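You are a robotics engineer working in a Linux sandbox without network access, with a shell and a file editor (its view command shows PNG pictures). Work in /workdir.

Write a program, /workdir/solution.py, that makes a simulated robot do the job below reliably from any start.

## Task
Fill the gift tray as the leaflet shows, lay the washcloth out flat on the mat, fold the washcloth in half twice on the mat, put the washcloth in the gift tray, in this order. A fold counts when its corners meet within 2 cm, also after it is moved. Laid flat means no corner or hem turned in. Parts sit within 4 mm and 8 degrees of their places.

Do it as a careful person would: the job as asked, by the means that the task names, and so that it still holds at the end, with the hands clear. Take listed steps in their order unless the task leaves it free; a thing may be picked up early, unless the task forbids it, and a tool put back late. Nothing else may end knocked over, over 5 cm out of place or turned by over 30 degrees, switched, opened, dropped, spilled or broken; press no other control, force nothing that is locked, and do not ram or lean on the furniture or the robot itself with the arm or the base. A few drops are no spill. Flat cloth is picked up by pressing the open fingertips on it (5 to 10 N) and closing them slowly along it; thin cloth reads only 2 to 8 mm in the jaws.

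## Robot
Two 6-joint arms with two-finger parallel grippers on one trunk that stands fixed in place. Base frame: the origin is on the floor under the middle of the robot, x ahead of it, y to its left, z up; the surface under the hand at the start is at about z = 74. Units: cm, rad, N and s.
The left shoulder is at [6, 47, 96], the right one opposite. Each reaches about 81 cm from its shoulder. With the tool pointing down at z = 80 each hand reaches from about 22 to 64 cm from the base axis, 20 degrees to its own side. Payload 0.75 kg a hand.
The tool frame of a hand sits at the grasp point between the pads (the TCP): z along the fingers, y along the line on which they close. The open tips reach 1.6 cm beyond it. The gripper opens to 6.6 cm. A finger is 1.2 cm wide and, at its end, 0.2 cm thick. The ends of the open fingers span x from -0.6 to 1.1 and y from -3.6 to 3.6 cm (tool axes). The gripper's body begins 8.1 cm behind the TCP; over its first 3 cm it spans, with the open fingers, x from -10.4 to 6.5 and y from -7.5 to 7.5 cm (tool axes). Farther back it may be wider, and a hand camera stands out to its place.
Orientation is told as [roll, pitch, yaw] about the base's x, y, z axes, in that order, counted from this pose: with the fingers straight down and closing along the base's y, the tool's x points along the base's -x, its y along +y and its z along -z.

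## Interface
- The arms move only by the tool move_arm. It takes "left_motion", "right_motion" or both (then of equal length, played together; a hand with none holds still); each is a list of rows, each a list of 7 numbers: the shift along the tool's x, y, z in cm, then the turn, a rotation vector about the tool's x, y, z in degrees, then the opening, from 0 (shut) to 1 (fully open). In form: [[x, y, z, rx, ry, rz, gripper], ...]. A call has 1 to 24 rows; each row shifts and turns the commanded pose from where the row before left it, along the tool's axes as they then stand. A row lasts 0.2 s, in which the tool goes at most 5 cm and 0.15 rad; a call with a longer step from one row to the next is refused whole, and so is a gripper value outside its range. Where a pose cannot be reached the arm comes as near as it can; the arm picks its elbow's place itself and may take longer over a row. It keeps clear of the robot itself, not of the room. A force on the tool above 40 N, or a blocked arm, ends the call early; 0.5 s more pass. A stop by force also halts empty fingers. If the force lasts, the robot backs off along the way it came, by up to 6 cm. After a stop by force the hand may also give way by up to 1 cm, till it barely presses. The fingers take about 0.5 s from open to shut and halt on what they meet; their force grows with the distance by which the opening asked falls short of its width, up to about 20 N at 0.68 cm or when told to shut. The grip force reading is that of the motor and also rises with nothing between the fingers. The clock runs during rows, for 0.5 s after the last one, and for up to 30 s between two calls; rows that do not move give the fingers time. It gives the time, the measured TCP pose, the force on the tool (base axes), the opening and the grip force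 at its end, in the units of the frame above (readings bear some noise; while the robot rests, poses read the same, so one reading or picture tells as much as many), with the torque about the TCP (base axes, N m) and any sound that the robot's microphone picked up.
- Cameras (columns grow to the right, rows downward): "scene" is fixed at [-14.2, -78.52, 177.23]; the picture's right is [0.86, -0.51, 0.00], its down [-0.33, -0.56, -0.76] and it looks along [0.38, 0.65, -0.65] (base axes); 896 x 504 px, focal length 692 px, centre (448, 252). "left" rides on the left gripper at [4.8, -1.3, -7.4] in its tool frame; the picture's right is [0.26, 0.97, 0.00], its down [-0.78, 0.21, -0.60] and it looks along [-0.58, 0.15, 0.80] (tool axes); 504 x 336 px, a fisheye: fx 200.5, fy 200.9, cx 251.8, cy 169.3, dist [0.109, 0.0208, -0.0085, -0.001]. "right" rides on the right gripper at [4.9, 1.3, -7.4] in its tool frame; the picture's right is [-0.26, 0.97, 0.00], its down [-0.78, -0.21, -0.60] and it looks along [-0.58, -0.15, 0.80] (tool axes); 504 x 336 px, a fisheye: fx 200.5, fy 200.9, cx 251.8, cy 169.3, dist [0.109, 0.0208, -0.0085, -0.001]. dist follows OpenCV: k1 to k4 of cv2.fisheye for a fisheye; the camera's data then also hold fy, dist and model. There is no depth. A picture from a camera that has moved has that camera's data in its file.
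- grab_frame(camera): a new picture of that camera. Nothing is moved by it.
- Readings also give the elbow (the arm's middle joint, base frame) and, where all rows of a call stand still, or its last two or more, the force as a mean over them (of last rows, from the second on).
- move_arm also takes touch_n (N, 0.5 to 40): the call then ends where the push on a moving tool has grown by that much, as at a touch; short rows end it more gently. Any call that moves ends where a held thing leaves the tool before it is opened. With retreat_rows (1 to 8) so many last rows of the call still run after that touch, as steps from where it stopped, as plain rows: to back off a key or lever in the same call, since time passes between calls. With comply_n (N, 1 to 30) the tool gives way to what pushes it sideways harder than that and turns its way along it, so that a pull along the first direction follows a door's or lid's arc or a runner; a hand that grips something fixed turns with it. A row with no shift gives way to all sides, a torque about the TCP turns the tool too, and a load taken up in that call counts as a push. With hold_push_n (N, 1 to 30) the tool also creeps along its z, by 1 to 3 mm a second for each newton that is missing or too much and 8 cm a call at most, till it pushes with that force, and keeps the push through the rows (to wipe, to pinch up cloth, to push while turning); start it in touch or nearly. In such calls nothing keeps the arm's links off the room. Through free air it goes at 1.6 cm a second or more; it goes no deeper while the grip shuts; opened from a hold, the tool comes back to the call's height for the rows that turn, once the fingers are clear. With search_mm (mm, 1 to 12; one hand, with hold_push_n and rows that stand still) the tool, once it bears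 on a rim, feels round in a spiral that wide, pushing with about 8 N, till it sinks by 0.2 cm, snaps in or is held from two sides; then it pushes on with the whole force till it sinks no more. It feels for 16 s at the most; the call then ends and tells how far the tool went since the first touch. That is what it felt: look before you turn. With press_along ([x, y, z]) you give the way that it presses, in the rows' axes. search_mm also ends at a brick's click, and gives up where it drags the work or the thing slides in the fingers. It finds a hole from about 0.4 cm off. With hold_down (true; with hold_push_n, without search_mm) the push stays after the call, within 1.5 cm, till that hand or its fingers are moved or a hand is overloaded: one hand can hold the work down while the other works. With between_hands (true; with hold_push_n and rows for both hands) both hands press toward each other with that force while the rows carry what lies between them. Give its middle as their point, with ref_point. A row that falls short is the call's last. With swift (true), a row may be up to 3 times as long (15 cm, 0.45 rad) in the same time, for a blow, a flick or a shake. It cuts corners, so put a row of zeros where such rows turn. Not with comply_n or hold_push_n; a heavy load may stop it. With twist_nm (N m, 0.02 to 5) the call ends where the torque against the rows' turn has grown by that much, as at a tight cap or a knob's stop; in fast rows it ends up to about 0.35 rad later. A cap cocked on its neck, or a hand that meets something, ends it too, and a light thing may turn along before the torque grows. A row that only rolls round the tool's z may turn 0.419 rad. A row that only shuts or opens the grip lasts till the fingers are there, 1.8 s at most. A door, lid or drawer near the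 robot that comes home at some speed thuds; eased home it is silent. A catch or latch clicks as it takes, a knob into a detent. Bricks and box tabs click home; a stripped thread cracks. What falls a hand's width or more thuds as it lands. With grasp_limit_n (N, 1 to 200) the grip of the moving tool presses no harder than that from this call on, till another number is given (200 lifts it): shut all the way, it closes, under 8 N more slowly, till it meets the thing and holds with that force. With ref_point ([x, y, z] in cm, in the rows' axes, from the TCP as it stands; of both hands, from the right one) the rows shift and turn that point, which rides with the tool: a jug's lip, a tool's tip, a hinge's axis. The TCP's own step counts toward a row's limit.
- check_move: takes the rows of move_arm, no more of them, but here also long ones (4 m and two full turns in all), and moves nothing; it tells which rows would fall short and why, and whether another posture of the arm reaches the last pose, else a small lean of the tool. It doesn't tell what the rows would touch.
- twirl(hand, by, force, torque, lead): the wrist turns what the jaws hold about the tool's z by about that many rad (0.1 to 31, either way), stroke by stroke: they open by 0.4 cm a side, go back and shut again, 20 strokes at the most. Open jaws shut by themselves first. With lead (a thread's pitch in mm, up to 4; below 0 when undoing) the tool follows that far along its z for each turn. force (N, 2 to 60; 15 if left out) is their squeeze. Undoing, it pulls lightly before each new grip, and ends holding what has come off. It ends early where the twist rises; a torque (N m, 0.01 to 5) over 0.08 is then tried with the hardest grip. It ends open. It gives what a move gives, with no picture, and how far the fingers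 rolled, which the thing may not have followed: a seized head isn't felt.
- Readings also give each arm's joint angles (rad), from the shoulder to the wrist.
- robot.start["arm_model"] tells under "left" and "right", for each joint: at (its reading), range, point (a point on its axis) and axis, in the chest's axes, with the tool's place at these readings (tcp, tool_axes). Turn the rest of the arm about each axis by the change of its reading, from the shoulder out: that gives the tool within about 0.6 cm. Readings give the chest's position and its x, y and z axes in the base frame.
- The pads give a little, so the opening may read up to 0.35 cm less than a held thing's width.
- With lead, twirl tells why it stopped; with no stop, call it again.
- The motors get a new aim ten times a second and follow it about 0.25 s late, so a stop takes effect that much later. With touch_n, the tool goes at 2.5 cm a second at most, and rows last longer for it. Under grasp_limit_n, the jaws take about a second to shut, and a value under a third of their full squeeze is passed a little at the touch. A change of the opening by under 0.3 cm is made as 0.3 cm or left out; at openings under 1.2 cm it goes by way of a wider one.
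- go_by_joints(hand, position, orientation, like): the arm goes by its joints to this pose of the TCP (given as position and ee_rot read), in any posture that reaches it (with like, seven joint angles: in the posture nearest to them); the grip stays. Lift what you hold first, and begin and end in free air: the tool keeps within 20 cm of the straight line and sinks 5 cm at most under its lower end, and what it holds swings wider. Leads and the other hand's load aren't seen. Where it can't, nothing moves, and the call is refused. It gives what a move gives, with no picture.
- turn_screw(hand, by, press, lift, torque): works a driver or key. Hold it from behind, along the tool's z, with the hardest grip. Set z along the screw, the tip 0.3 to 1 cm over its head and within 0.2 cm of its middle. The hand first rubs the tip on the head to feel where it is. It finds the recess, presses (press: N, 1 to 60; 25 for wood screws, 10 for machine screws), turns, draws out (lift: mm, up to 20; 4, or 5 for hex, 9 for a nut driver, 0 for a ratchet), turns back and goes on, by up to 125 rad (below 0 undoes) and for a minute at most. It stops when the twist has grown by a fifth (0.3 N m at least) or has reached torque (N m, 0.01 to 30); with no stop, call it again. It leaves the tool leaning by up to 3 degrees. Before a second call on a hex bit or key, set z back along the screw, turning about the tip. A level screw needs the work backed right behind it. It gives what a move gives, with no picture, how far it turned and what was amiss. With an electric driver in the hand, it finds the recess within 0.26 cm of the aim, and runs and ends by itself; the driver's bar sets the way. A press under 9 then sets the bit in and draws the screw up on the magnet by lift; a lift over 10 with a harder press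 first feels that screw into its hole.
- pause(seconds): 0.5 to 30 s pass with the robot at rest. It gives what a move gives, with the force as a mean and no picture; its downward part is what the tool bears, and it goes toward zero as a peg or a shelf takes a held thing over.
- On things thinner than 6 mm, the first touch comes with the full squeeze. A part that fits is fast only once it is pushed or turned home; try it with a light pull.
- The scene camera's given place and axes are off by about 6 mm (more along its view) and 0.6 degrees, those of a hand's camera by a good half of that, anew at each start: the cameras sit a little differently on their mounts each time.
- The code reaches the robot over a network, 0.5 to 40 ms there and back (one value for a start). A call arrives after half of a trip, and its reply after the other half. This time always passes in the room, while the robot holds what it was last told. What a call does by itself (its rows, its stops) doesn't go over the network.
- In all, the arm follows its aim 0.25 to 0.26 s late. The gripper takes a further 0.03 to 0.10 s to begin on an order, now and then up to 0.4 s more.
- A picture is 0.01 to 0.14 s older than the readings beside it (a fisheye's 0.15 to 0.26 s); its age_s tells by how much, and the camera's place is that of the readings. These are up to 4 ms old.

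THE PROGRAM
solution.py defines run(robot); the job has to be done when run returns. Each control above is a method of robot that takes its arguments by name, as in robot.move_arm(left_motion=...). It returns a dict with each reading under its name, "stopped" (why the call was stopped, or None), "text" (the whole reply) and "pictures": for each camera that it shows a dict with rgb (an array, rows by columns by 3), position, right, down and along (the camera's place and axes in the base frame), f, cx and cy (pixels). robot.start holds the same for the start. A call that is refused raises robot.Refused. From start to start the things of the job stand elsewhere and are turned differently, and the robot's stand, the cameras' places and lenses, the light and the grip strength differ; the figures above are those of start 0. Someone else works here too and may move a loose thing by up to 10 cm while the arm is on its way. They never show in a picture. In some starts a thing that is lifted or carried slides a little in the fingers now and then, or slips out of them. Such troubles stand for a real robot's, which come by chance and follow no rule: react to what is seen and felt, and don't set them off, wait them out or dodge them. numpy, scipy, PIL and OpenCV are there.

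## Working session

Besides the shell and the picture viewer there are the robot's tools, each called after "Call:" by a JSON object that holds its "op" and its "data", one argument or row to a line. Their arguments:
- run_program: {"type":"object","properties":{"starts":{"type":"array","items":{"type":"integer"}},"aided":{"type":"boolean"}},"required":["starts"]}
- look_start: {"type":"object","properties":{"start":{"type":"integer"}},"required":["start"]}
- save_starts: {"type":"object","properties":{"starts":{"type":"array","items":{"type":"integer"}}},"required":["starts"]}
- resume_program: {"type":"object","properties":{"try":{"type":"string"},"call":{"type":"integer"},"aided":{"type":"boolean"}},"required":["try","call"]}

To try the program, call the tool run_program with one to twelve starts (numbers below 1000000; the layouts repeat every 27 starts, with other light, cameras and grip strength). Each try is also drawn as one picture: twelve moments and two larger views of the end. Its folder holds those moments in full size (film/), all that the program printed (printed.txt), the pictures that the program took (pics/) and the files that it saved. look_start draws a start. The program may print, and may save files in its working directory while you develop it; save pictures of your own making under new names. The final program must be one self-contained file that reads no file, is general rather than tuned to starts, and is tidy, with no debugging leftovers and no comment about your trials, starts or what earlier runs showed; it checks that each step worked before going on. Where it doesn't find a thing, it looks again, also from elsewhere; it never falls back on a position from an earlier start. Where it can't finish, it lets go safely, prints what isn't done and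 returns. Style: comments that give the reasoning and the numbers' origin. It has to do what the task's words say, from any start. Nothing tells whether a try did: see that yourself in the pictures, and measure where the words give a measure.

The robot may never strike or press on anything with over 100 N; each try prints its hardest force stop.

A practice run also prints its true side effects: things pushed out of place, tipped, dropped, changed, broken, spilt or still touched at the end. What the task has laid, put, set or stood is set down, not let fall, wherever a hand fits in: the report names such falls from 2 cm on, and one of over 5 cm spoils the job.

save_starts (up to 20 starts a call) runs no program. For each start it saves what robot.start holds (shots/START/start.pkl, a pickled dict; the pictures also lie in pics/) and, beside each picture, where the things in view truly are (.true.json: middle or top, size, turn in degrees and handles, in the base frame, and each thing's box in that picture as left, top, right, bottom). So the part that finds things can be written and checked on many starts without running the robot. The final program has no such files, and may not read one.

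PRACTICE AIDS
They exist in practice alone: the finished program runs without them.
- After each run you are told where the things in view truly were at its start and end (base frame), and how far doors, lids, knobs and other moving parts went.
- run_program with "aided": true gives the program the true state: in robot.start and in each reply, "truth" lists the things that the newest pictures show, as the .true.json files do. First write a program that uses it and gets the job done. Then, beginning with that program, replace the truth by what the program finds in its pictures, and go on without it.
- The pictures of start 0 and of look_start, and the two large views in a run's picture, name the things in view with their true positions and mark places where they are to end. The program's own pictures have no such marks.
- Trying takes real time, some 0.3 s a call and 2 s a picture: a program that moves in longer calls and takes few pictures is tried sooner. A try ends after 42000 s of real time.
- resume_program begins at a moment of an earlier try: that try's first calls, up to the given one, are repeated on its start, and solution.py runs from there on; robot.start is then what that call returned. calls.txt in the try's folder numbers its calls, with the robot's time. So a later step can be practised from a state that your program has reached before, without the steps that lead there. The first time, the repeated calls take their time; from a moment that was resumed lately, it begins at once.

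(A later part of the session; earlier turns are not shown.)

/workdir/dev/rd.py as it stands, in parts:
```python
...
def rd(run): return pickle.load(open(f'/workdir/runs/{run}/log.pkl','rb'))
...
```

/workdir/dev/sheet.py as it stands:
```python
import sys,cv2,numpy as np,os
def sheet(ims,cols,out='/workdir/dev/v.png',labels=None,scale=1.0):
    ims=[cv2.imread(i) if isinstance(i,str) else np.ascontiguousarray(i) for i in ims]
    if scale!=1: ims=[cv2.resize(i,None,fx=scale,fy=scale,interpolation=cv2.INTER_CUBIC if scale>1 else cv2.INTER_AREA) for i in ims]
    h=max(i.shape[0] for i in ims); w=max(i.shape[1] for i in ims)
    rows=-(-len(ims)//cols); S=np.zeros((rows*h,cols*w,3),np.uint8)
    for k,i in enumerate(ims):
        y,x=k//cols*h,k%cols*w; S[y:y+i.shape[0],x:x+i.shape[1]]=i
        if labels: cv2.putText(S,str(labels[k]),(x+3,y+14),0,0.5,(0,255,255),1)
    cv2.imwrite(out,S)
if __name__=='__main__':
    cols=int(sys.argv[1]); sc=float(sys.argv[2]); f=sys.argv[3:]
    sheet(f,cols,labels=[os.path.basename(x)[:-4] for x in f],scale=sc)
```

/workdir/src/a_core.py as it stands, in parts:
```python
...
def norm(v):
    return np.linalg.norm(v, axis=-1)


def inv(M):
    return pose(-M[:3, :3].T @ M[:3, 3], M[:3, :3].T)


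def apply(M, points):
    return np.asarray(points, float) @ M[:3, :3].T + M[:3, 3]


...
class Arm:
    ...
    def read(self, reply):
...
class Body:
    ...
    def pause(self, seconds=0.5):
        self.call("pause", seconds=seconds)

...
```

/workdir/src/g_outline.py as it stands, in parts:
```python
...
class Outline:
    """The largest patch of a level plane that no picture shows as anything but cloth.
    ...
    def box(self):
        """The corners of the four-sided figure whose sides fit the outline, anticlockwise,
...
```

```bash
cd /workdir; cat src/f_tray.py
```

```text
# ---------------------------------------------------------------------------
# Filling the tray
# ---------------------------------------------------------------------------

GIFTS = (SOAP, CANDLE, BOTTLE, BALM)
CLOTH_PLACE = np.array([0.0, -3.3, TRAY_FLOOR])   # the middle of the tray's free part


class Packer(Bench):
    """Steps 1 to 5 of the leaflet."""

    def take_stock(self, views):
        """Finds all the rigid things, and the room that the cloth takes."""
        views = self.survey() + views
        low, high = self.area()
        tray, rest, card = (self.things[shape] for shape in (TRAY, REST, CARD))
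        for shape in (TRAY, INSERT) + GIFTS:
            if not self.spot(self.things[shape], views, (low, high)):
                # From afar a bright picture may wash a gift out against the tray's floor.
                self.find(self.things[shape], apply(tray.pose, [(0, -5, 0), (0, 5, 0)]) if shape in GIFTS else ())
        # The tray looks the same from both ends, but the gifts leave the insert's bay free.
        if np.mean([apply(inv(tray.pose), self.things[shape].middle)[1] for shape in GIFTS]) > 0:
            places = {shape: self.things[shape].pose for shape in GIFTS}
            tray.settle(tray.pose @ upright(0, 0, 0, 180), None)
            for shape, place in places.items():
                self.things[shape].settle(place, self.things[shape].carrier)
        for shape in GIFTS:
            self.face(self.things[shape], yaw_of(tray.pose))
        # The rest is of the tray's wood, so it is sought beside the tray.
        if not self.spot(rest, views, ((low[0], tray.points[:, 1].max() + 2), high)):
            self.find(rest)
        # The card stands 0.8 cm above the rest's foot, with its print (its -y) to the front.
        self.face(rest, -90)
        card.settle(rest.pose @ pose((0, 0, 0.8)), rest)
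        self.cloth_points = cloth_hull(views, (low, high))

    @staticmethod
    def face(thing, yaw):
        """Of the turns of a standing thing that look alike, takes the nearest to a yaw."""
        if thing.pose[2, 2] > 0.9:
            change = yaw - yaw_of(thing.pose)
            turn = change - (wrap(change, thing.shape.period) if thing.shape.period else 0)
            thing.settle(thing.pose @ upright(0, 0, 0, turn), thing.carrier)

    def tray_shift(self):
        """The least shift that takes the tray off the mat, leaves a hand room between the mat
        and the gifts, and brings all that is to be done in the tray within easy reach, but
        takes it no nearer to the leaflet behind the mat."""
        tray, arm = self.things[TRAY].pose, self.right
        outline = apply(tray, TRAY.edges(None)[::3, :3])
        work = apply(tray, [(-8.3, 10.2, 0), (8.3, 10.2, 0), (-5, -8, 0), (5, -8, 0)])

        def depth_behind_mat(points):
            return points[np.abs(points[:, 1] - self.mat[1, 3]) < 36, 0].max(initial=0)

        def off_mat(points):
            return np.abs(apply(inv(self.mat), points)[:, :2]).max(1).min() - MAT_HALF

        def cost(shift):
            reach = norm((work + shift - arm.shoulder)[:, :2])
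            faults = [2.5 - off_mat(outline + shift), 9 - off_mat(work[:2] + shift),
                      28 - reach.min(), reach.max() - 55, 27 - (work + shift)[:, 0].min(),
                      depth_behind_mat(outline + shift) - max(56, depth_behind_mat(outline)),
                      self.area()[0][1] - (outline + shift)[:, 1].min()]
            return norm(shift) + 10 * np.maximum(faults, 0).sum()

        return min(level_grid((-14, -28), (12, 8), 1.0, 0.0).reshape(-1, 3), key=cost)

    def clear_mat(self):
        """Draws the tray aside by its wall, if it is in the way or out of reach."""
        tray, arm = self.things[TRAY], self.right
        shift = self.tray_shift()
        say("tray shift", shift)
        if norm(shift) < 1.5:
            return
        shift = shift + unit(shift)   # the arm trails, and the tray may turn a little
        points, way = self.obstacles(tray), tray.pose[:3, :3].T @ unit(shift)
        choices = []
        for *point, dx, dy, _ in polyline(rectangle(0, 0, 20.6, 27.0, TRAY_RIM - 1.2), 0.5):
            beside_stop = abs(point[1] - 6.9) < 2
            if beside_stop or min(10.3 - abs(point[0]), 13.5 - abs(point[1]), key=lambda gap: gap < 0.1) < 2:
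                continue
            for flip in (90, 270):
                grip = Grip(np.array(point), bearing((dx, dy)) + flip, 0.6, 2.6)
                M = tray.pose @ grip.tool
                # Drawn along a line through its middle, the tray does not turn.
                cost = abs(np.cross(point, way)[2]) + 3 * (point @ way < 0) + abs(wrap(yaw_of(M) - 180)) / 200
                choices.append((cost, len(choices), grip, M))
        for _, _, grip, M in sorted(choices):
            if arm.can(M, backed(M, 4), shifted(M, shift)) and not self.clashes(M, hand_solids(grip.opening, 0.3), points):
                break
        else:
            raise Trouble("the tray cannot be drawn off the mat")
        self.drag(arm, tray, grip, shift)
        if norm(self.tray_shift()) > 2.5:
            raise Lost("the tray is not yet clear of the mat")

    def drag(self, arm, thing, grip, shift, limit=200):
        """Draws a thing, with what it stands in, over the table."""
        target = self.close_on(arm, thing, grip, limit)
        self.move(arm, shifted(target, shift), speed=6, free=False)
        base = thing.carrier or thing
        base.settle(shifted(base.pose, (arm.tool - target)[:3, 3] * (1, 1, 0)), None)
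        self.let_go(arm, thing, thing.carrier)
        self.find(base)

    def shoving(self, thing, place, way, gap):
        """The pose in which both fingertips are about to push a block across its length:
        in the insert's widest pocket, or else behind it. They lean so that the hand stays on
        the side away from the robot's plate."""
        wall = (*POCKETS[SOAP], 0) if thing.shape is INSERT else (0, 0, 0)
        wall = apply(place, wall) + way * (1.15 if thing.shape is INSERT else -thing.shape.size[1] / 2)
        outward = way * np.sign(way[0])
        point = wall - way * (0.65 + gap) + UP * (thing.shape.size[2] - 0.9)
        return self.left.hand(point, bearing(outward), 20, bearing(-outward), TIPS)

    def shove(self, thing, goal):
        arm = self.left
        way = thing.pose[:3, 1] * np.sign(thing.pose[:3, 1] @ (goal - thing.pose)[:3, 3])
        self.travel(arm, raised(self.shoving(thing, thing.pose, way, 0.5), 4), 3.6)
        if not self.refit(thing, self.look(arm)):
            raise Lost(f"the {thing.name} is no longer where it was")
        way = thing.pose[:3, 1] * np.sign(thing.pose[:3, 1] @ way)
        start, end = self.shoving(thing, thing.pose, way, 0.5), shifted(thing.pose, (goal - thing.pose)[:3, 3] @ way * way)
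        self.move(arm, raised(start, 1.6), speed=8)
        self.creep(arm, raised(start, 1.4), TIPS, 0.15, 2)
        # Fingers that land on the block's top draw it along by friction.
        self.move(arm, start, speed=2, free=False, touch_n=9)
        self.move(arm, raised(self.shoving(thing, end, way, -0.4), min(0.5, arm.tool[2, 3] - start[2, 3])), speed=5, free=False)
        self.move(arm, shifted(arm.tool, -0.4 * way), shifted(arm.tool, 5 * UP - 0.4 * way), speed=10)
        thing.settle(end, None)
        self.find(thing)

    def free_at(self, thing, place, margin):
        """Whether a thing would stand there with so much room round it."""
        points = np.vstack([self.obstacles(thing, *self.riders(thing)), self.cloth_points])
        own = apply(place, thing.shape.points[::7])
        return cdist(own[:, :2], points[:, :2]).min() > margin

    def meeting_place(self, arm, thing, stance, next_grip):
        """A free place between the arms where one of them can set a thing down in a
        stance, so that both this grip and the next are easy; None if there is none."""
        def stretch(spot):
            return max(norm(spot - side.shoulder[:2]) for side in self.arms) + 8 / (spot[0] - 26)

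        found = []
        for x, y in sorted(itertools.product(range(30, 47, 4), range(-16, 9, 4)), key=stretch):
            for turn in (0, 30, -30, 60, -60, 90, -90, 120, -120, 150, -150, 180):
                place = upright(x, y, self.floor((x, y, 0)), yaw_of(thing.pose) + turn) @ stance
                first = self.free_at(thing, place, 3.5) and self.best_grip(arm, thing, thing.pose, place)
                second = first and next_grip(place)
                if second:
                    found.append((first.cost + second.cost + abs(turn) / 300, len(found), place))
                    if found[-1][0] < 0.8:
                        return place
            if len(found) > 5:
                break
        return min(found)[2] if found else None

    def carry(self, arm, thing, goal):
        if thing.carrier is not arm:
            self.take(arm, thing, goal)
        self.set_down(arm, thing, goal)

    def within_reach(self, thing, place, outward):
        """Moves a place away from the robot till the left hand could grip a thing
        there from above, and a little more, since a pushed thing falls short."""
        grip = Grip(UP * GRIPS[thing.shape][0][0], 90, 0, 0).tool
        for step in np.arange(0, 12, 0.5):
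            M = shifted(place, outward * (step - 0.8))
            if any(self.left.can(M @ upright(0, 0, 0, turn) @ grip) for turn in (0, 180)):
                break
        return shifted(place, outward * step)

    def off_plate(self, thing):
        """Gets the insert or the rest out from beside the plate, where no hand can close on it."""
        arm, outward = self.left, thing.pose[:3, 1] * np.sign(thing.pose[0, 1])
        place = self.within_reach(thing, shifted(thing.pose, outward * 1.5), outward)
        if thing.shape is REST:
            # There is no room for the fingers behind it, but its card can be held. The grip is
            # gentle and low, or the rest would tip, and by the faces as soon as they are in reach.
            card, shift = self.things[CARD], (place - thing.pose)[:3, 3]
            options = [Grip(UP * 2.7, closing + flip, width, opening, tilt) for _, closing, width, opening in GRIPS[CARD]
                       for tilt in (0, 15, -15, 25, -25) for flip in (0, 180)]
            for grip in options:
                M = card.pose @ grip.tool
                if arm.can(shifted(M, -0.7 * outward), backed(M, 7), shifted(M, shift)):
                    return self.drag(arm, card, grip, shift, 8)
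            raise Trouble("the card rest cannot be reached")
        grip = self.best_grip(arm, thing, place)
        in_the_way = self.clashes(self.shoving(thing, place, outward, 0), hand_solids(3.6, 1.5), self.obstacles(thing))
        if in_the_way or not (self.free_at(thing, place, 1.5) and grip and grip.cost < 2.5):
            self.persist(self.things[REST], lambda: self.bring(CARD))
        if not self.best_grip(arm, thing, thing.pose):
            self.shove(thing, place)

    def stand_up(self, thing):
        """Stands a fallen gift up. The hand has to lean by 45 degrees before and after,
        so a gift that lies among other things is first laid down in the open."""
        def erect(place):
            middle = apply(place, thing.shape.middle)
            turn = rot(unit(np.cross(place[:3, 2], UP)) * np.arccos(place[2, 2]))
            return pose((*middle[:2], self.floor(middle)), turn @ place[:3, :3])

        def next_grip(place):
            return self.best_grip(self.right, thing, place, erect(place))

        if thing.carrier is not None or not next_grip(thing.pose):
            stance = max(thing.shape.stances, key=lambda M: abs(M[2, :3] @ thing.pose[2, :3]))
            if stance[2, :3] @ thing.pose[2, :3] < 0:   # it lies on the opposite side
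                stance = stance @ upright(0, 0, 0, 180)
            arms = [arm for arm in (self.right, self.left) if self.best_grip(arm, thing, thing.pose)]
            place = self.meeting_place(arms[0], thing, stance, next_grip) if arms else None
            if place is None:
                raise Lost(f"the fallen {thing.name} cannot be gripped")
            self.carry(arms[0], thing, place)
            self.find(thing)
        self.carry(self.right, thing, erect(thing.pose))
        self.find(thing)

    def bring(self, shape):
        """Passes a part on till the right hand can take it straight to its seat.
        The card cannot stand alone, so it comes in its rest."""
        thing, goal = self.things[shape], self.things[TRAY].pose @ BAY
        goal = goal if shape is INSERT else goal @ SEATS[shape]
        load = thing.carrier if thing.carrier is self.things[REST] else thing
        if shape in GIFTS and lean_of(thing.pose) > 60 and thing.carrier not in self.arms:
            self.stand_up(thing)

        def last_grip(place):
            return self.best_grip(self.right, thing, place @ inv(load.pose) @ thing.pose, goal)

        grip = thing.carrier is self.right or last_grip(load.pose)
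        if grip is True or grip and grip.cost < 3.5:
            return
        if load.shape is REST and self.rest_home is None:
            self.rest_home = load.pose
        for _ in range(3 if load.shape in (INSERT, REST) and load.carrier is None else 0):
            if not any(self.best_grip(arm, load, load.pose) for arm in self.arms):
                self.off_plate(load)
        for arm in [load.carrier] if load.carrier in self.arms else self.arms:
            place = self.best_grip(arm, load, load.pose) and self.meeting_place(arm, load, np.eye(4), last_grip)
            if place is not None:
                return self.carry(arm, load, place)
        raise Lost(f"the {thing.name} cannot be brought within reach")

    def seated(self, shape, views):
        """Whether pictures show a part level, down in its seat and within 3 mm of its middle.
        The insert may have drawn the tray along; there is no other place within 1.2 cm
        where it could lie on the tray's floor."""
        thing, host = self.things[shape], self.things[TRAY if shape is INSERT else INSERT]
        seat = host.pose @ SEATS[shape]
        M, share, _ = max((fit_shape(shape, seat, views, self.known(thing), reach, (0.5, 0.5, 0.3, 0.03, 0.03, 0.1))
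                           for reach in (5.0, 12.0)), key=lambda fit: fit[1])
        miss = to_six(inv(seat) @ M)
        say("seated", shape.name, miss * [1, 1, 1, 57, 57, 57], round(share, 2))
        return (share > LEAST_SHARE.get(shape, 0.4) and norm(miss[:2]) < (1.2 if shape is INSERT else 0.3)
                and abs(miss[2]) < 0.45 and norm(miss[3:]) < np.radians(6))

    def pack(self, shape):
        """Takes a part with the right hand and puts it into its seat."""
        arm, thing, tray = self.right, self.things[shape], self.things[TRAY]
        host = tray if shape is INSERT else self.things[INSERT]
        self.bring(shape)
        if thing.carrier is not arm:
            if shape is INSERT:
                self.find(tray)   # once it is held, the insert hides most of the tray
            self.origin = thing.pose
            self.take(arm, thing, host.pose @ SEATS[shape])
        depth, tries = (TRAY_RIM - TRAY_FLOOR, 1) if shape is INSERT else (POCKET_DEPTH, 8 if shape is CARD else 4)
        if not self.fit_in(arm, thing, host, SEATS[shape], depth, tries):
            if shape is not CARD:   # the card cannot stand by itself
                self.set_down(arm, thing, self.origin)
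            raise Lost(f"the {thing.name} would not go into the {host.name}")
        # From above, a leaning part looks much like an upright one, so it is seen from the side too.
        views = [self.look(arm)]
        for side in (-8, 8):
            aside = arm.leaning(shifted(arm.tool, side * host.pose[:3, 1] + 2 * UP))
            if len(views) < 2 and arm.can(aside):
                self.travel(arm, aside)
                views.append(self.look(arm))
        for again in (False, True):
            if again:
                views = self.views_of(arm, thing.middle, 22)
            if host is not tray and views:
                self.refit(host, views[0])
            thing.seated = bool(views) and self.seated(shape, views)
            if thing.seated:
                self.refit(self.things[INSERT], views[0])
                return
        raise Lost(f"the {thing.name} is not in its seat")

    def return_rest(self):
        """Puts the rest back where it stood; the last bit toward the plate it is pushed."""
        rest, home = self.things[REST], self.rest_home
        if home is not None and norm((rest.pose - home)[:2, 3]) > 6.5:
            outward = home[:3, 1] * np.sign(home[0, 1])
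            self.carry(self.left, rest, self.within_reach(rest, home, outward))
        if home is not None and norm((rest.pose - home)[:2, 3]) > 2.5:
            self.shove(rest, home)

    def fill_tray(self):
        things = self.things
        self.rest_home = self.origin = None
        self.persist(things[TRAY], self.clear_mat)
        for shape in (INSERT, CARD) + GIFTS:
            self.persist(things[shape], lambda: self.pack(shape))
        self.persist(things[REST], self.return_rest)
```

```bash
cd /workdir; cat dev/s.py dev/rd.py dev/show.py; for s in 29 46 40 47; do echo == $s; python3 dev/s.py 014_start$s 0 9999 'TRUTH (FLAT|fold|carried|before release|released|miss)|TEST|^pinch' | awk '/FLAT/{f=1} f' | cut -c1-190 | head -40; done
```

```text
exec(open('/workdir/dev/rd.py').read())
run=sys.argv[1]; lo=int(sys.argv[2]) if len(sys.argv)>2 else 0; hi=int(sys.argv[3]) if len(sys.argv)>3 else 99999; g=sys.argv[4] if len(sys.argv)>4 else ''
import re
for n,k,r in rd(run):
    if n=='note' and k['tag']=='say' and lo<=k['n']<=hi and re.search(g,k['text']):
        t=re.sub(r'\s+',' ',k['text']).replace('[ ','[')
        if 'Traceback' in t: t=t[-250:]
        if 'vs truth' in t: print('  |T',t[9:],end='')
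        else: print(f"\n[{k['n']} t{k['time']:.0f}]",t[:330],end='')
print()
import sys,pickle,glob; sys.path.insert(0,'/workdir/dev')
import os,time
SRC=sorted(glob.glob('/workdir/src/[a-y]_*.py'))
exec(''.join(open(f).read() for f in SRC))
from sheet import sheet
np.set_printoptions(precision=2,suppress=True,linewidth=200)
def rd(run): return pickle.load(open(f'/workdir/runs/{run}/log.pkl','rb'))
def calls(log): return [e for e in log if e[0] not in ('note','start')]
def tdict(tr): return {a['name']+('_goal' if 'top' in a and a['name']=='gift tray' else ''):a for a in tr or []}
def views(log, final=True):
    """Views of a log; calibration pictures get the final calibration"""
    st=log[0][2]; arms={h:Arm(h,st) for h in ('left','right')}; out=[]; tr=tdict(st.get('truth'))
    cal=[k for n,k,r in log if n=='note' and k['tag']=='cal']
    for n,k,r in log:
        if r.get('truth'): tr={**tr,**tdict(r['truth'])}
        if n=='grab_frame': pic=r['pictures'][k['camera']]
        if n=='note' and k['tag']=='view':
            a=arms[k['arm']]; a.q=k['q']; a.errors=k['errors']; a.mounts=k['mounts']; a.width=k['width']
            if final and cal and k['n']<=cal[0]['n']: a.errors=cal[0]['errors'][a.name]; a.mounts=cal[0]['mounts'][a.name]
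            v=View(pic,a.tool@a.mount(),a); v.balance(k['colour']); v.truth=tr; v.n=k['n']; v.width=a.width; out.append(v)
    return out
def bgr(v): return np.uint8(v.rgb[:,:,::-1]).copy()
def TPv(v,name): a=v.truth[name]; return upright(*a['centre'],a.get('yaw',0))
def rectify(v,F,xr,yr,res,z=0):
    X,Y=np.meshgrid(np.arange(xr[0],xr[1],res),np.arange(yr[1],yr[0],-res))
    uv=v.project(apply(F,np.stack([X,Y,np.full_like(X,z)],-1))).astype(np.float32)
    return cv2.remap(bgr(v),uv[...,0],uv[...,1],cv2.INTER_CUBIC)
def says(run, grep=''):
    for n,k,r in rd(run):
        if n=='note' and k['tag']=='say' and grep in k['text']: print(f"[{k['n']} t{k['time']:.0f}]",k['text'])
def shots(log):
    """(call number, camera, picture, scene tag)"""
    out=[]; n=0
    for i,(nm,k,r) in enumerate(log):
        if nm in('note','start'): continue
        n+=1
        if nm=='grab_frame':
            nx=log[i+1][1] if i+1<len(log) else {}
            out.append((n,k['camera'],r['pictures'][k['camera']],nx.get('name','')))
    return out
def crop(p,P,half=130):
    C=inv(camera_pose(p)); c=apply(C,P); u=np.array([p['cx'],p['cy']])+p['f']*c[:2]/c[2]; h=int(half*140/c[2])
    im=cv2.getRectSubPix(np.ascontiguousarray(p['rgb'][:,:,::-1]),(3*h,2*h),tuple(map(float,u))); return cv2.resize(im,(504,336),interpolation=cv2.INTER_CUBIC)
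def film(run,lo=0,hi=9999,cams=('scene','left','right'),cols=5,scale=0.75,P=(40,0,85),half=130,out='/workdir/dev/v.png',show=True):
    S=[s for s in shots(rd(run)) if lo<=s[0]<=hi and s[1] in cams]
    ims=[crop(p,P,half) if c=='scene' else p['rgb'][:,:,::-1] for n,c,p,t in S]; lab=[f'{run[-2:]} {n} {c[0]} {t}' for n,c,p,t in S]
    if show: sheet(ims,cols,labels=lab,scale=scale,out=out)
    return ims,lab
TN={'tray':'gift tray','insert':'wooden insert','candle':'lavender candle','bottle':'bath salts bottle','lip balm':'lip balm','soap':'honey soap','card':'gift card','card rest':'card rest'}
SHAPES=[TRAY,INSERT,CANDLE,BOTTLE,BALM,SOAP,CARD,REST]
def calG(log):
    cal=[k for n,k,r in log if n=='note' and k['tag']=='cal'][0]
    for n,k,r in log:
        t=tdict(r.get('truth'))
        if 'mat' in t: return cal['mat']@inv(upright(*t['mat']['top'],0))
def truepose(tr,sh,G):
    a=tr[TN[sh.name]]; return G@upright(*a['centre'],a['yaw'])@pose((0,0,-a['size'][2]/2))
exec(open('/workdir/dev/rd.py').read())
# usage: show.py cols scale run:n,n,n run:n ...   (pictures at or just before call n)
cols=int(sys.argv[1]); sc=float(sys.argv[2]); ims=[]; lab=[]
for a in sys.argv[3:]:
    run,ns=a.split(':'); S=shots(rd(run))
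    for n in ns.split(','):
        if '-' in n: lo,hi=map(int,n.split('-')); L=[s for s in S if lo<=s[0]<=hi]
        else: L=[[s for s in S if s[0]<=int(n)][-1]]
        for s in L: ims.append(cv2.resize(s[2]['rgb'][:,:,::-1],(504,336))); lab.append(f'{run[-7:]} {s[0]} {s[1][0]} {s[3]}')
sheet(ims,cols,labels=lab,scale=sc)
== 29
[123 t174] TRUTH FLAT 1.0 [[55.6, 14.2, 74.8], [26.4, 15.3, 74.5], [25.8, -14.5, 74.5], [55.2, -14.8, 75.1]]
[130 t184] pinch left off [0.21 -0.05 0.02] F [-4.6 4.2 11.9] w 0.4 lean 0 right off [0.24 0.13 0.08] F [-4.3 -3.6 13.7] w 0.4 lean 0
[132 t192] TRUTH before release 0.49 [[30.2, 14.9, 74.5], [29.2, 15.0, 74.6], [28.8, -14.7, 75.1], [29.7, -14.6, 74.5]]
[134 t195] TRUTH released 0.51 [[29.4, 14.5, 74.5], [28.4, 14.6, 74.6], [28.2, -14.4, 75.1], [29.2, -14.4, 74.5]]
[138 t198] TRUTH fold1 0.51 [[29.4, 14.5, 74.5], [28.4, 14.6, 74.6], [28.2, -14.4, 75.1], [29.2, -14.4, 74.5]]
[138 t198] TEST fold2 4.0 0.8
[146 t210] pinch left off [0.04 -0.21 0.01] F [-3. 5.4 9.5] w 0.87 lean 0
[148 t217] TRUTH before release 0.28 [[30.0, 1.2, 74.9], [29.6, 1.7, 75.3], [27.4, -4.3, 74.5], [29.9, 0.4, 74.5]]
[150 t220] TRUTH released 0.29 [[29.9, 1.5, 74.9], [29.5, 2.0, 75.3], [27.3, -4.0, 74.5], [29.8, 0.7, 74.5]]
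[157 t231] TRUTH fold2 0.29 [[29.9, 1.5, 74.9], [29.5, 2.0, 75.3], [27.3, -4.0, 74.5], [29.8, 0.7, 74.5]]
[169 t245] pinch right off [0.36 0.53 0.49] F [-2.6 -6.1 16.1] w 0.26 lean 0
[171 t250] TRUTH before release 0.31 [[31.5, 1.6, 75.1], [41.3, -9.5, 74.5], [27.1, -17.1, 74.5], [31.5, 4.1, 74.8]]
[173 t253] TRUTH released 0.31 [[31.5, 1.6, 75.1], [41.3, -9.5, 74.5], [27.1, -17.1, 74.5], [31.5, 4.1, 74.8]]
[189 t270] pinch right off [0.19 0.63 0.91] F [-3.9 -6.6 27.3] w 1.15 lean 0
[192 t280] TRUTH before release 0.27 [[35.5, 8.9, 75.6], [38.9, 16.0, 74.4], [42.3, 3.4, 74.5], [41.9, 2.6, 75.3]]
[194 t283] TRUTH released 0.29 [[36.6, 8.7, 75.5], [39.1, 16.2, 74.4], [42.3, 3.5, 74.5], [41.9, 2.6, 75.2]]
[212 t306] pinch left off [0.35 -0.57 0.62] F [-7.1 4.2 28.5] w 0.9 lean 0
[219 t313] pinch right off [0.01 0.8 0.3 ] F [-4. -4.7 9. ] w 0.0 lean 30
[219 t313] TRUTH before release 0.3 [[38.1, 8.4, 75.2], [39.1, 16.4, 74.4], [44.2, 3.7, 74.5], [44.2, 2.9, 74.9]]
[221 t317] TRUTH released 0.31 [[38.0, 8.5, 75.4], [39.1, 16.6, 74.4], [44.7, 4.7, 74.5], [44.7, 3.8, 74.8]]
[232 t332] pinch left off [0.51 -0.49 0.46] F [-5.1 5.9 24.2] w 0.65 lean 0
[239 t339] pinch right off [0.11 0.81 0.41] F [-1.7 -3.2 7.4] w 0.46 lean 30
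[246 t354] TRUTH before release 0.39 [[39.6, 5.5, 75.0], [48.0, 16.1, 74.5], [35.0, 5.8, 74.9], [53.0, -13.2, 75.8]]
[248 t357] TRUTH released 0.43 [[39.5, 6.3, 75.0], [48.4, 16.8, 74.5], [35.1, 6.2, 74.9], [59.7, -9.0, 75.8]]
[259 t368] pinch left off [0.08 -0.26 0. ] F [-2.4 3.4 10.5] w 0.27 lean 0
[266 t376] pinch right off [0.42 0.23 0.24] F [-5.7 -4.1 9.1] w 0.38 lean 24
[271 t388] TRUTH before release 0.83 [[36.4, -14.5, 74.6], [26.0, 12.7, 74.6], [53.8, 13.7, 75.7], [53.6, -13.3, 76.2]]
[273 t391] TRUTH released 0.92 [[36.4, -14.6, 74.6], [26.2, 12.7, 74.7], [55.7, 14.3, 74.5], [58.9, -13.1, 74.7]]
[288 t409] pinch left off [0.36 -0.4 -0.06] F [-1.4 1.4 10.2] w 0.4 lean 6
[295 t417] pinch right off [0.25 0.45 0.16] F [-3.7 -4. 14. ] w 0.46 lean 0
[300 t429] TRUTH before release 0.88 [[51.5, -13.6, 75.2], [53.5, 14.0, 75.5], [27.4, 11.5, 74.5], [30.1, -17.7, 74.7]]
[302 t432] TRUTH released 1.0 [[59.2, -14.9, 74.5], [56.3, 13.7, 75.9], [27.4, 11.6, 74.5], [30.1, -17.7, 74.7]]
[317 t450] pinch left off [0.13 -0.17 -0.04] F [-1.3 4.1 15.1] w 0.29 lean 0
[324 t457] pinch right off [0.13 0.18 -0.06] F [-2.9 -3.8 16.8] w 0.34 lean 0
[329 t469] TRUTH before release 0.96 [[29.3, -13.3, 74.5], [26.7, 15.9, 74.5], [54.0, 14.0, 75.7], [53.6, -13.5, 75.5]]
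[331 t472] TRUTH released 0.97 [[29.4, -13.3, 74.5], [26.7, 15.9, 74.5], [55.9, 15.2, 74.7], [55.1, -13.9, 75.0]]
== 46
[153 t199] TRUTH FLAT 1.0 [[26.3, -3.9, 74.5], [26.5, -33.4, 74.5], [55.7, -32.9, 75.2], [55.9, -4.0, 75.1]]
[160 t209] pinch left off [0.15 -0.27 -0.09] F [-3. 5.8 6.5] w 0.39 lean 18 right off [0.03 -0.01 -0.02] F [-7.8 -2.9 22.6] w 0.39 lean 0
[162 t217] TRUTH before release 0.49 [[29.2, -3.6, 74.8], [29.6, -32.8, 75.1], [30.2, -33.2, 74.5], [29.9, -3.4, 74.5]]
[164 t221] TRUTH released 0.5 [[29.1, -3.7, 74.8], [29.0, -32.5, 75.1], [29.6, -32.7, 74.5], [29.7, -3.4, 74.5]]
[168 t224] TRUTH fold1 0.5 [[29.1, -3.7, 74.8], [29.0, -32.5, 75.1], [29.6, -32.7, 74.5], [29.7, -3.4, 74.5]]
[168 t224] TEST fold2 4.0 0.8
[176 t240] pinch right off [0.13 0.07 0. ] F [-4.4 -5.2 19. ] w 0.81 lean 0
[176 t240] TRUTH before release 0.44 [[28.9, -4.7, 74.8], [29.1, -31.0, 75.1], [29.7, -31.3, 74.5], [29.5, -4.4, 74.5]]
[178 t244] TRUTH released 0.48 [[28.9, -3.6, 74.8], [29.1, -32.1, 75.2], [29.6, -32.3, 74.5], [29.5, -3.3, 74.5]]
[182 t248] TRUTH miss 0.48 [[28.9, -3.6, 74.8], [29.1, -32.1, 75.2], [29.6, -32.3, 74.5], [29.5, -3.3, 74.5]]
[182 t248] TEST fold2 6.4 0.8
[190 t261] pinch right off [0.17 0.29 0.02] F [-2.8 -3. 17.3] w 0.87 lean 0
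[192 t267] TRUTH before release 0.23 [[27.8, -22.5, 76.2], [29.8, -26.3, 74.5], [29.0, -22.7, 75.2], [28.6, -21.5, 75.3]]
[194 t270] TRUTH released 0.26 [[27.7, -21.9, 75.6], [29.9, -26.0, 74.5], [28.9, -22.0, 74.8], [28.6, -20.9, 74.9]]
[200 t277] TRUTH fold2 0.26 [[27.7, -21.9, 75.6], [29.9, -26.0, 74.5], [28.9, -22.0, 74.8], [28.6, -20.9, 74.9]]
[223 t309] pinch right off [0.28 0.09 0.55] F [-7.7 -3.7 28.3] w 0.45 lean 0
[226 t318] TRUTH before release 0.27 [[43.9, -2.1, 74.3], [42.0, -4.8, 75.0], [41.0, -7.1, 77.1], [45.9, -3.2, 76.5]]
[228 t321] TRUTH released 0.29 [[43.9, -2.1, 74.3], [42.0, -4.9, 74.5], [40.9, -7.5, 76.3], [46.1, -3.1, 76.4]]
[239 t336] pinch left off [0.21 -0.38 0.11] F [-5.1 5.2 11. ] w 0.39 lean 6
[246 t343] pinch right off [0.38 0.42 0.22] F [-3.4 -4.8 15.4] w 0.45 lean 0
[252 t355] TRUTH before release 0.36 [[53.9, -11.3, 74.7], [42.5, -29.3, 74.5], [54.3, -26.7, 74.7], [39.0, -9.1, 74.5]]
[254 t359] TRUTH released 0.44 [[54.7, -11.4, 74.5], [41.7, -29.2, 74.5], [54.0, -26.3, 74.5], [39.2, -9.0, 74.5]]
[265 t370] pinch left off [0.41 -0.17 -0.15] F [-4.1 4.9 5.6] w 0.34 lean 36
[272 t378] pinch right off [0.31 0.04 0.22] F [-6.3 -2.3 13. ] w 0.39 lean 0
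[278 t390] TRUTH before release 0.38 [[40.1, -7.8, 74.6], [45.8, -22.2, 75.8], [44.8, -28.3, 74.5], [53.4, -2.6, 75.1]]
[280 t394] TRUTH released 0.4 [[39.9, -7.8, 74.6], [46.4, -20.5, 76.2], [44.3, -26.8, 74.5], [55.6, -1.8, 76.1]]
[299 t413] pinch left off [0.22 -0.31 0.03] F [-2.4 7. 4.6] w 0.34 lean 30
[306 t420] pinch right off [0.17 0.15 0.26] F [-5.4 -1.2 16.1] w 0.56 lean 0
[313 t433] TRUTH before release 0.25 [[56.7, -2.7, 74.7], [48.8, -21.9, 75.1], [44.7, -25.1, 74.5], [54.5, -10.9, 74.5]]
[315 t436] TRUTH released 0.3 [[57.1, -3.5, 74.7], [49.2, -21.2, 75.1], [44.6, -24.4, 74.5], [54.8, -11.9, 74.6]]
[327 t452] pinch right off [0.39 0.27 -0.01] F [-3.7 -4.4 6.8] w 0.28 lean 42
[330 t463] TRUTH before release 0.57 [[34.0, 9.7, 76.0], [42.9, -8.5, 75.1], [38.0, -30.9, 75.4], [39.7, -7.2, 74.5]]
[332 t466] TRUTH released 0.58 [[35.6, 9.7, 75.4], [43.0, -8.6, 75.2], [37.8, -31.0, 75.2], [39.7, -7.2, 74.5]]
== 40
[181 t255] TRUTH FLAT 1.0 [[55.8, 15.3, 75.0], [56.0, -13.1, 75.7], [27.2, -14.2, 74.5], [26.5, 15.1, 75.2]]
[188 t266] pinch left off [0.23 -0.2 -0.04] F [-0.9 1.5 12.3] w 0.38 lean 0 right off [0.21 0.09 0.02] F [-1.5 -3.1 13.2] w 0.38 lean 0
[190 t274] TRUTH before release 0.5 [[29.9, 15.2, 74.7], [30.5, -14.4, 74.5], [29.2, -14.2, 74.5], [29.0, 15.1, 76.0]]
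[192 t278] TRUTH released 0.51 [[29.7, 15.0, 74.7], [30.4, -14.4, 74.5], [29.2, -14.2, 74.5], [28.7, 14.9, 76.0]]
[196 t280] TRUTH fold1 0.51 [[29.7, 15.0, 74.7], [30.4, -14.4, 74.5], [29.2, -14.2, 74.5], [28.7, 14.9, 76.0]]
[196 t280] TEST fold2 6.4 0.8
[204 t293] pinch left off [0.01 -0.08 -0.04] F [-3.3 5.8 13.5] w 0.84 lean 0
[206 t301] TRUTH before release 0.24 [[30.6, 3.4, 75.1], [30.7, 2.8, 74.7], [28.6, -0.5, 75.3], [29.9, 4.6, 76.4]]
[208 t304] TRUTH released 0.27 [[30.6, 4.0, 75.1], [30.7, 3.3, 74.7], [28.5, -0.0, 75.2], [29.6, 4.7, 76.4]]
[215 t315] TRUTH fold2 0.27 [[30.6, 4.0, 75.1], [30.7, 3.3, 74.7], [28.5, -0.0, 75.2], [29.6, 4.7, 76.4]]
[215 t315] TEST carry 0.3 4.0 0.8
[222 t324] pinch right off [0.18 0.12 -0.01] F [-3.6 -4.4 12.6] w 0.73 lean 0
[222 t324] TRUTH before release 0.26 [[31.1, 3.2, 75.2], [31.2, 2.7, 74.7], [28.9, -0.6, 75.3], [30.0, 3.5, 76.7]]
[224 t327] TRUTH released 0.27 [[31.2, 3.8, 75.2], [31.3, 3.2, 74.7], [28.9, -0.1, 75.2], [30.1, 4.1, 76.6]]
[230 t333] TRUTH carried 0.27 [[31.2, 3.8, 75.2], [31.3, 3.2, 74.7], [28.9, -0.1, 75.2], [30.1, 4.1, 76.6]]
[230 t333] TEST carry 3.0 5.0 1.2
[237 t343] pinch right off [0.37 0.24 -0.09] F [-3.2 -4.9 14.9] w 1.16 lean 0
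[240 t354] TRUTH before release 0.22 [[29.0, 1.6, 75.8], [28.3, 0.2, 75.6], [28.2, 1.2, 75.4], [29.3, 2.5, 77.3]]
[242 t361] TRUTH released 0.24 [[29.0, 1.7, 75.8], [28.2, 0.2, 75.6], [28.1, 1.2, 75.3], [28.8, 2.1, 77.2]]
[248 t368] TRUTH carried 0.24 [[29.0, 1.7, 75.8], [28.2, 0.2, 75.6], [28.1, 1.2, 75.3], [28.8, 2.1, 77.2]]
[248 t368] TEST carry 1.0 5.0 0.8
[255 t377] pinch right off [0.16 0.02 -0.02] F [-3.4 -4.8 12.1] w 0.89 lean 0
[258 t387] TRUTH before release 0.26 [[32.3, 4.6, 76.1], [31.0, 5.1, 76.2], [30.1, 4.4, 75.0], [32.8, 3.8, 77.1]]
[260 t390] TRUTH released 0.27 [[32.4, 5.0, 76.0], [31.1, 5.5, 76.1], [30.2, 4.8, 75.0], [32.8, 4.2, 77.0]]
[266 t397] TRUTH carried 0.27 [[32.4, 5.0, 76.0], [31.1, 5.5, 76.1], [30.2, 4.8, 75.0], [32.8, 4.2, 77.0]]
[266 t397] TEST carry 2.0 6.4 0.8
[273 t407] pinch right off [0.2 0.08 -0.06] F [-3.1 -5. 12. ] w 1.05 lean 0
[276 t417] TRUTH before release 0.24 [[30.6, 1.4, 75.9], [29.5, 2.2, 75.9], [30.3, 4.1, 75.7], [31.4, 0.9, 77.0]]
[278 t420] TRUTH released 0.27 [[30.6, 1.7, 75.9], [29.4, 2.4, 75.9], [30.3, 4.3, 75.6], [30.8, 1.0, 77.0]]
[284 t426] TRUTH carried 0.27 [[30.6, 1.7, 75.9], [29.4, 2.4, 75.9], [30.3, 4.3, 75.6], [30.8, 1.0, 77.0]]
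[284 t426] TEST carry 0.3 4.0 0.8
[291 t435] pinch right off [0.19 0.13 -0.01] F [-2.5 -2.5 12. ] w 0.78 lean 0
[291 t435] TRUTH before release 0.25 [[30.8, 1.1, 75.9], [29.6, 1.8, 75.9], [30.4, 3.7, 75.6], [30.9, 0.2, 77.2]]
[293 t440] TRUTH released 0.27 [[30.8, 1.8, 75.9], [29.6, 2.4, 75.9], [30.4, 4.2, 75.6], [30.8, 0.9, 77.0]]
[299 t446] TRUTH carried 0.27 [[30.8, 1.8, 75.9], [29.6, 2.4, 75.9], [30.4, 4.2, 75.6], [30.8, 0.9, 77.0]]
[299 t446] TEST carry 3.0 5.0 1.2
[306 t456] pinch right off [0.28 0.16 -0.12] F [-3.2 -5.7 16.4] w 1.62 lean 0
[309 t467] TRUTH before release 0.24 [[30.7, 1.0, 75.8], [29.4, 1.9, 75.9], [29.9, 2.8, 75.5], [30.5, -0.4, 76.9]]
[311 t471] TRUTH released 0.28 [[30.6, 1.0, 75.8], [29.3, 2.2, 75.9], [29.7, 3.2, 75.4], [30.2, -0.5, 77.0]]
[317 t478] TRUTH carried 0.28 [[30.6, 1.0, 75.8], [29.3, 2.2, 75.9], [29.7, 3.2, 75.4], [30.2, -0.5, 77.0]]
== 47
[253 t347] TRUTH FLAT 1.0 [[55.0, 14.6, 75.0], [55.1, -14.0, 75.8], [26.0, -15.6, 74.5], [25.9, 14.0, 74.8]]
[260 t357] pinch left off [0.06 0.04 -0. ] F [-4.2 3.5 11.7] w 0.4 lean 0 right off [0.07 0.23 0.09] F [-2.5 -3.1 13.4] w 0.4 lean 0
[262 t365] TRUTH before release 0.5 [[29.8, 14.8, 74.5], [30.6, -14.9, 74.5], [29.4, -15.2, 74.6], [29.2, 14.3, 75.7]]
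[264 t368] TRUTH released 0.51 [[29.1, 14.4, 74.5], [30.4, -14.8, 74.5], [29.3, -15.1, 74.6], [28.5, 13.9, 75.8]]
[268 t371] TRUTH fold1 0.51 [[29.1, 14.4, 74.5], [30.4, -14.8, 74.5], [29.3, -15.1, 74.6], [28.5, 13.9, 75.8]]
[268 t371] TEST fold2 6.4 1.8
[276 t383] pinch right off [0.16 0.37 0.07] F [-4.1 -7.2 20.2] w 1.28 lean 0
[278 t390] TRUTH before release 0.25 [[28.9, 0.0, 74.5], [30.3, -1.6, 74.6], [28.2, -3.6, 74.8], [29.0, -0.2, 76.0]]
[280 t393] TRUTH released 0.28 [[28.9, 0.3, 74.5], [30.2, -1.4, 74.6], [28.2, -3.4, 74.7], [28.8, 0.0, 75.9]]
[286 t399] TRUTH fold2 0.28 [[28.9, 0.3, 74.5], [30.2, -1.4, 74.6], [28.2, -3.4, 74.7], [28.8, 0.0, 75.9]]
[286 t399] TEST carry 0.3 4.0 0.8
[293 t408] pinch right off [0.23 0.15 0.01] F [-3.1 -4.8 11.1] w 0.0 lean 0
[293 t408] TRUTH before release 0.28 [[28.8, -0.3, 74.5], [30.2, -1.9, 74.6], [28.2, -4.0, 74.8], [28.5, -0.8, 76.0]]
[295 t412] TRUTH released 0.29 [[28.8, 1.0, 74.5], [30.1, -0.6, 74.6], [28.1, -2.7, 74.8], [28.5, 0.5, 76.0]]
[301 t418] TRUTH carried 0.29 [[28.8, 1.0, 74.5], [30.1, -0.6, 74.6], [28.1, -2.7, 74.8], [28.5, 0.5, 76.0]]
[301 t418] TEST carry 3.0 5.0 1.2
[308 t428] pinch right off [0.42 0.62 -0.03] F [-4.5 -4.1 15.9] w 1.16 lean 0
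[311 t437] TRUTH before release 0.24 [[30.9, -1.1, 75.4], [31.2, -2.9, 75.2], [30.7, -1.2, 74.9], [30.1, -2.3, 76.9]]
[313 t440] TRUTH released 0.26 [[30.8, -1.0, 75.3], [31.1, -2.8, 75.1], [30.7, -1.1, 74.8], [30.0, -2.1, 76.8]]
[319 t446] TRUTH carried 0.26 [[30.8, -1.0, 75.3], [31.1, -2.8, 75.1], [30.7, -1.1, 74.8], [30.0, -2.1, 76.8]]
[319 t446] TEST carry 1.0 5.0 0.8
[326 t456] pinch right off [0.13 0.37 0.02] F [-3.1 -2.1 13.2] w 1.1 lean 0
[329 t466] TRUTH before release 0.24 [[30.5, -1.0, 75.6], [31.4, -1.9, 75.1], [30.9, -0.2, 75.1], [29.5, -2.2, 76.9]]
[331 t469] TRUTH released 0.25 [[30.5, -0.9, 75.6], [31.4, -1.8, 75.1], [30.9, -0.1, 75.1], [29.4, -2.2, 76.8]]
[337 t475] TRUTH carried 0.25 [[30.5, -0.9, 75.6], [31.4, -1.8, 75.1], [30.9, -0.1, 75.1], [29.4, -2.2, 76.8]]
[337 t475] TEST carry 2.0 6.4 0.8
[344 t485] pinch right off [0.3 0.17 0.05] F [-1.4 -2.1 10.4] w 1.1 lean 0
[347 t495] TRUTH before release 0.23 [[29.5, -2.8, 75.2], [31.9, -3.1, 75.1], [29.9, -1.0, 75.1], [28.6, -4.2, 76.5]]
[349 t499] TRUTH released 0.26 [[29.5, -2.7, 75.2], [31.9, -3.0, 75.1], [29.8, -0.9, 75.1], [28.6, -4.5, 76.4]]
[355 t505] TRUTH carried 0.26 [[29.5, -2.7, 75.2], [31.9, -3.0, 75.1], [29.8, -0.9, 75.1], [28.6, -4.5, 76.4]]
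[355 t505] TEST carry 0.3 4.0 0.8
[362 t514] pinch right off [0.49 0.44 0.16] F [-3.8 -3.6 11.6] w 0.4 lean 0
[362 t514] TRUTH before release 0.26 [[29.5, -3.0, 75.3], [31.9, -3.2, 75.1], [29.9, -1.1, 75.1], [28.4, -5.3, 76.7]]
[364 t518] TRUTH released 0.26 [[29.8, -2.0, 75.2], [32.0, -2.3, 75.1], [29.9, -0.3, 75.1], [28.5, -4.3, 76.5]]
```

```bash
cd /workdir; cat > dev/t_flat.py <<'E'
exec(open('/workdir/dev/rd.py').read())
for run in sys.argv[1:]:
    log=rd(run); mat=[k for n,k,r in log if n=='note' and k['tag']=='cal'][0]['mat']
    for n,k,r in log:
        if n=='note' and k['tag']=='outline' and k['truth'][1]>0.95:
            o=Outline.__new__(Outline); o.points=k['points']; o.real=k['real']
            c,stray=o.box(); C=k['truth'][0]; sides=norm(c-np.roll(c,1,0)); ts=norm((C-np.roll(C,1,0))[:,:2])
            print(run[-2:],k['n'],k['truth'][1],'sides',sides.round(1),'true',ts.round(1),'stray %.2f real %.2f'%(stray,o.real.mean()),'mat %.1f'%np.abs(apply(inv(mat),c)[:,:2]).max(),'z',(C[:,2]-74.5).round(1),'err',cdist(c[:,:2],C[:,:2]).min(1).round(1))
E
python3 dev/t_flat.py 014_start{29,43,47,51,46,40}
cat > solution.py <<'E'
import time
def run(robot):
    t=time.time(); robot.pause(seconds=3); print(t, time.time())
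E
```

```text
29 123 1.0 sides [29.5 29.8 29.5 29.5] true [29.  29.2 29.8 29.4] stray 0.37 real 1.00 mat 16.3 z [0.3 0.  0.  0.6] err [0.3 0.3 0.3 0.3]
29 310 1.0 sides [29.7 29.1 29.4 29.7] true [29.2 28.7 29.  29.4] stray 0.54 real 1.00 mat 19.5 z [0.  1.4 0.  0.2] err [0.1 0.3 0.9 0.3]
43 118 1.0 sides [29.6 30.  29.4 29.8] true [28.8 29.3 29.7 29.5] stray 0.45 real 1.00 mat 19.6 z [0.4 0.7 0.  1. ] err [0.6 0.4 0.2 0.2]
43 176 1.0 sides [29.6 30.  29.3 30. ] true [28.7 29.5 29.6 29.2] stray 0.49 real 1.00 mat 20.5 z [ 0.2  0.4 -0.2  1.5] err [0.4 0.4 0.7 0.2]
43 200 0.99 sides [29.3 29.8 29.8 29.3] true [26.6 29.5 28.6 26. ] stray 1.94 real 1.00 mat 19.6 z [0.  0.7 0.5 0. ] err [0.3 1.  0.3 4.6]
43 224 0.99 sides [29.3 29.7 28.6 29.5] true [28.8 28.3 28.8 29.6] stray 0.81 real 1.00 mat 22.4 z [0.  0.8 0.  0.8] err [0.5 0.7 0.5 0.6]
43 236 0.99 sides [29.6 29.7 28.4 29.5] true [28.8 28.3 28.8 29.6] stray 0.54 real 1.00 mat 22.6 z [0.  0.8 0.  0.8] err [0.5 0.5 0.5 0.4]
43 248 0.99 sides [29.5 29.8 28.4 29.4] true [28.8 28.3 28.8 29.6] stray 0.51 real 1.00 mat 22.5 z [0.  0.8 0.  0.8] err [0.5 0.6 0.5 0.4]
43 260 0.99 sides [29.5 29.8 28.5 29.4] true [28.8 28.3 28.8 29.6] stray 0.53 real 1.00 mat 22.5 z [0.  0.8 0.  0.8] err [0.5 0.6 0.5 0.4]
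43 272 0.99 sides [29.5 29.8 28.5 29.4] true [28.8 28.3 28.8 29.6] stray 0.53 real 1.00 mat 22.6 z [0.  0.8 0.  0.8] err [0.6 0.6 0.5 0.3]
43 284 0.99 sides [29.3 29.8 28.5 29.5] true [28.8 28.3 28.8 29.6] stray 0.51 real 1.00 mat 22.4 z [0.  0.8 0.  0.8] err [0.5 0.6 0.5 0.5]
43 296 0.99 sides [29.6 29.8 28.3 29.4] true [28.8 28.3 28.8 29.6] stray 0.56 real 1.00 mat 22.6 z [0.  0.8 0.  0.8] err [0.6 0.5 0.5 0.3]
43 309 0.99 sides [29.5 29.7 28.5 29.5] true [28.8 28.3 28.8 29.6] stray 0.51 real 1.00 mat 22.6 z [0.  0.8 0.  0.8] err [0.5 0.6 0.5 0.4]
43 323 0.99 sides [29.7 29.5 28.9 29.2] true [28.7 28.4 28.9 29.7] stray 0.60 real 1.00 mat 23.4 z [0.  0.8 0.  0.7] err [0.5 0.6 0.2 0.5]
47 138 0.96 sides [30.1 28.5 28.8 29.2] true [24.  26.6 29.2 28.3] stray 2.63 real 1.00 mat 17.5 z [0.  0.7 0.  0.5] err [5.8 0.  0.7 1.2]
47 166 0.99 sides [29.8 29.  28.9 29.5] true [29.6 28.6 29.1 29.4] stray 0.81 real 1.00 mat 19.8 z [ 0.7 -0.2  0.5  0.5] err [0.4 0.3 0.2 0.2]
47 195 0.97 sides [29.3 28.6 29.5 30.2] true [28.7 24.4 28.6 29.1] stray 2.87 real 1.00 mat 16.6 z [0.3 0.  0.  1.2] err [4.5 0.5 0.5 0.6]
47 224 0.96 sides [29.8 27.6 27.6 29.5] true [29.5 29.5 28.7 27. ] stray 1.54 real 1.00 mat 20.2 z [0.  0.3 1.1 0. ] err [0.1 1.1 0.7 0.6]
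47 253 1.0 sides [29.5 29.9 29.5 29.3] true [29.1 28.6 29.1 29.6] stray 0.55 real 1.00 mat 15.9 z [0.5 1.3 0.  0.3] err [0.5 0.9 0.1 0.2]
51 189 1.0 sides [29.6 29.7 29.3 29.9] true [27.9 29.1 29.7 28.7] stray 0.60 real 1.00 mat 19.0 z [1.2 0.1 0.  1.7] err [0.3 0.5 1.6 0.3]
46 153 1.0 sides [29.8 29.3 29.7 30.2] true [29.6 29.5 29.2 28.9] stray 0.53 real 1.00 mat 17.5 z [0.  0.  0.7 0.6] err [0.3 0.8 0.3 0.4]
40 151 0.97 sides [29.9 31.2 29.4 26.3] true [28.6 29.6 28.8 21.9] stray 1.10 real 1.00 mat 18.6 z [0.3 0.5 1.5 0. ] err [1.2 0.5 1.2 3.8]
40 181 1.0 sides [29.5 29.6 29.9 29.4] true [29.2 28.4 28.8 29.3] stray 0.67 real 1.00 mat 18.2 z [0.5 1.2 0.  0.7] err [0.5 0.9 0.8 0.2]
```

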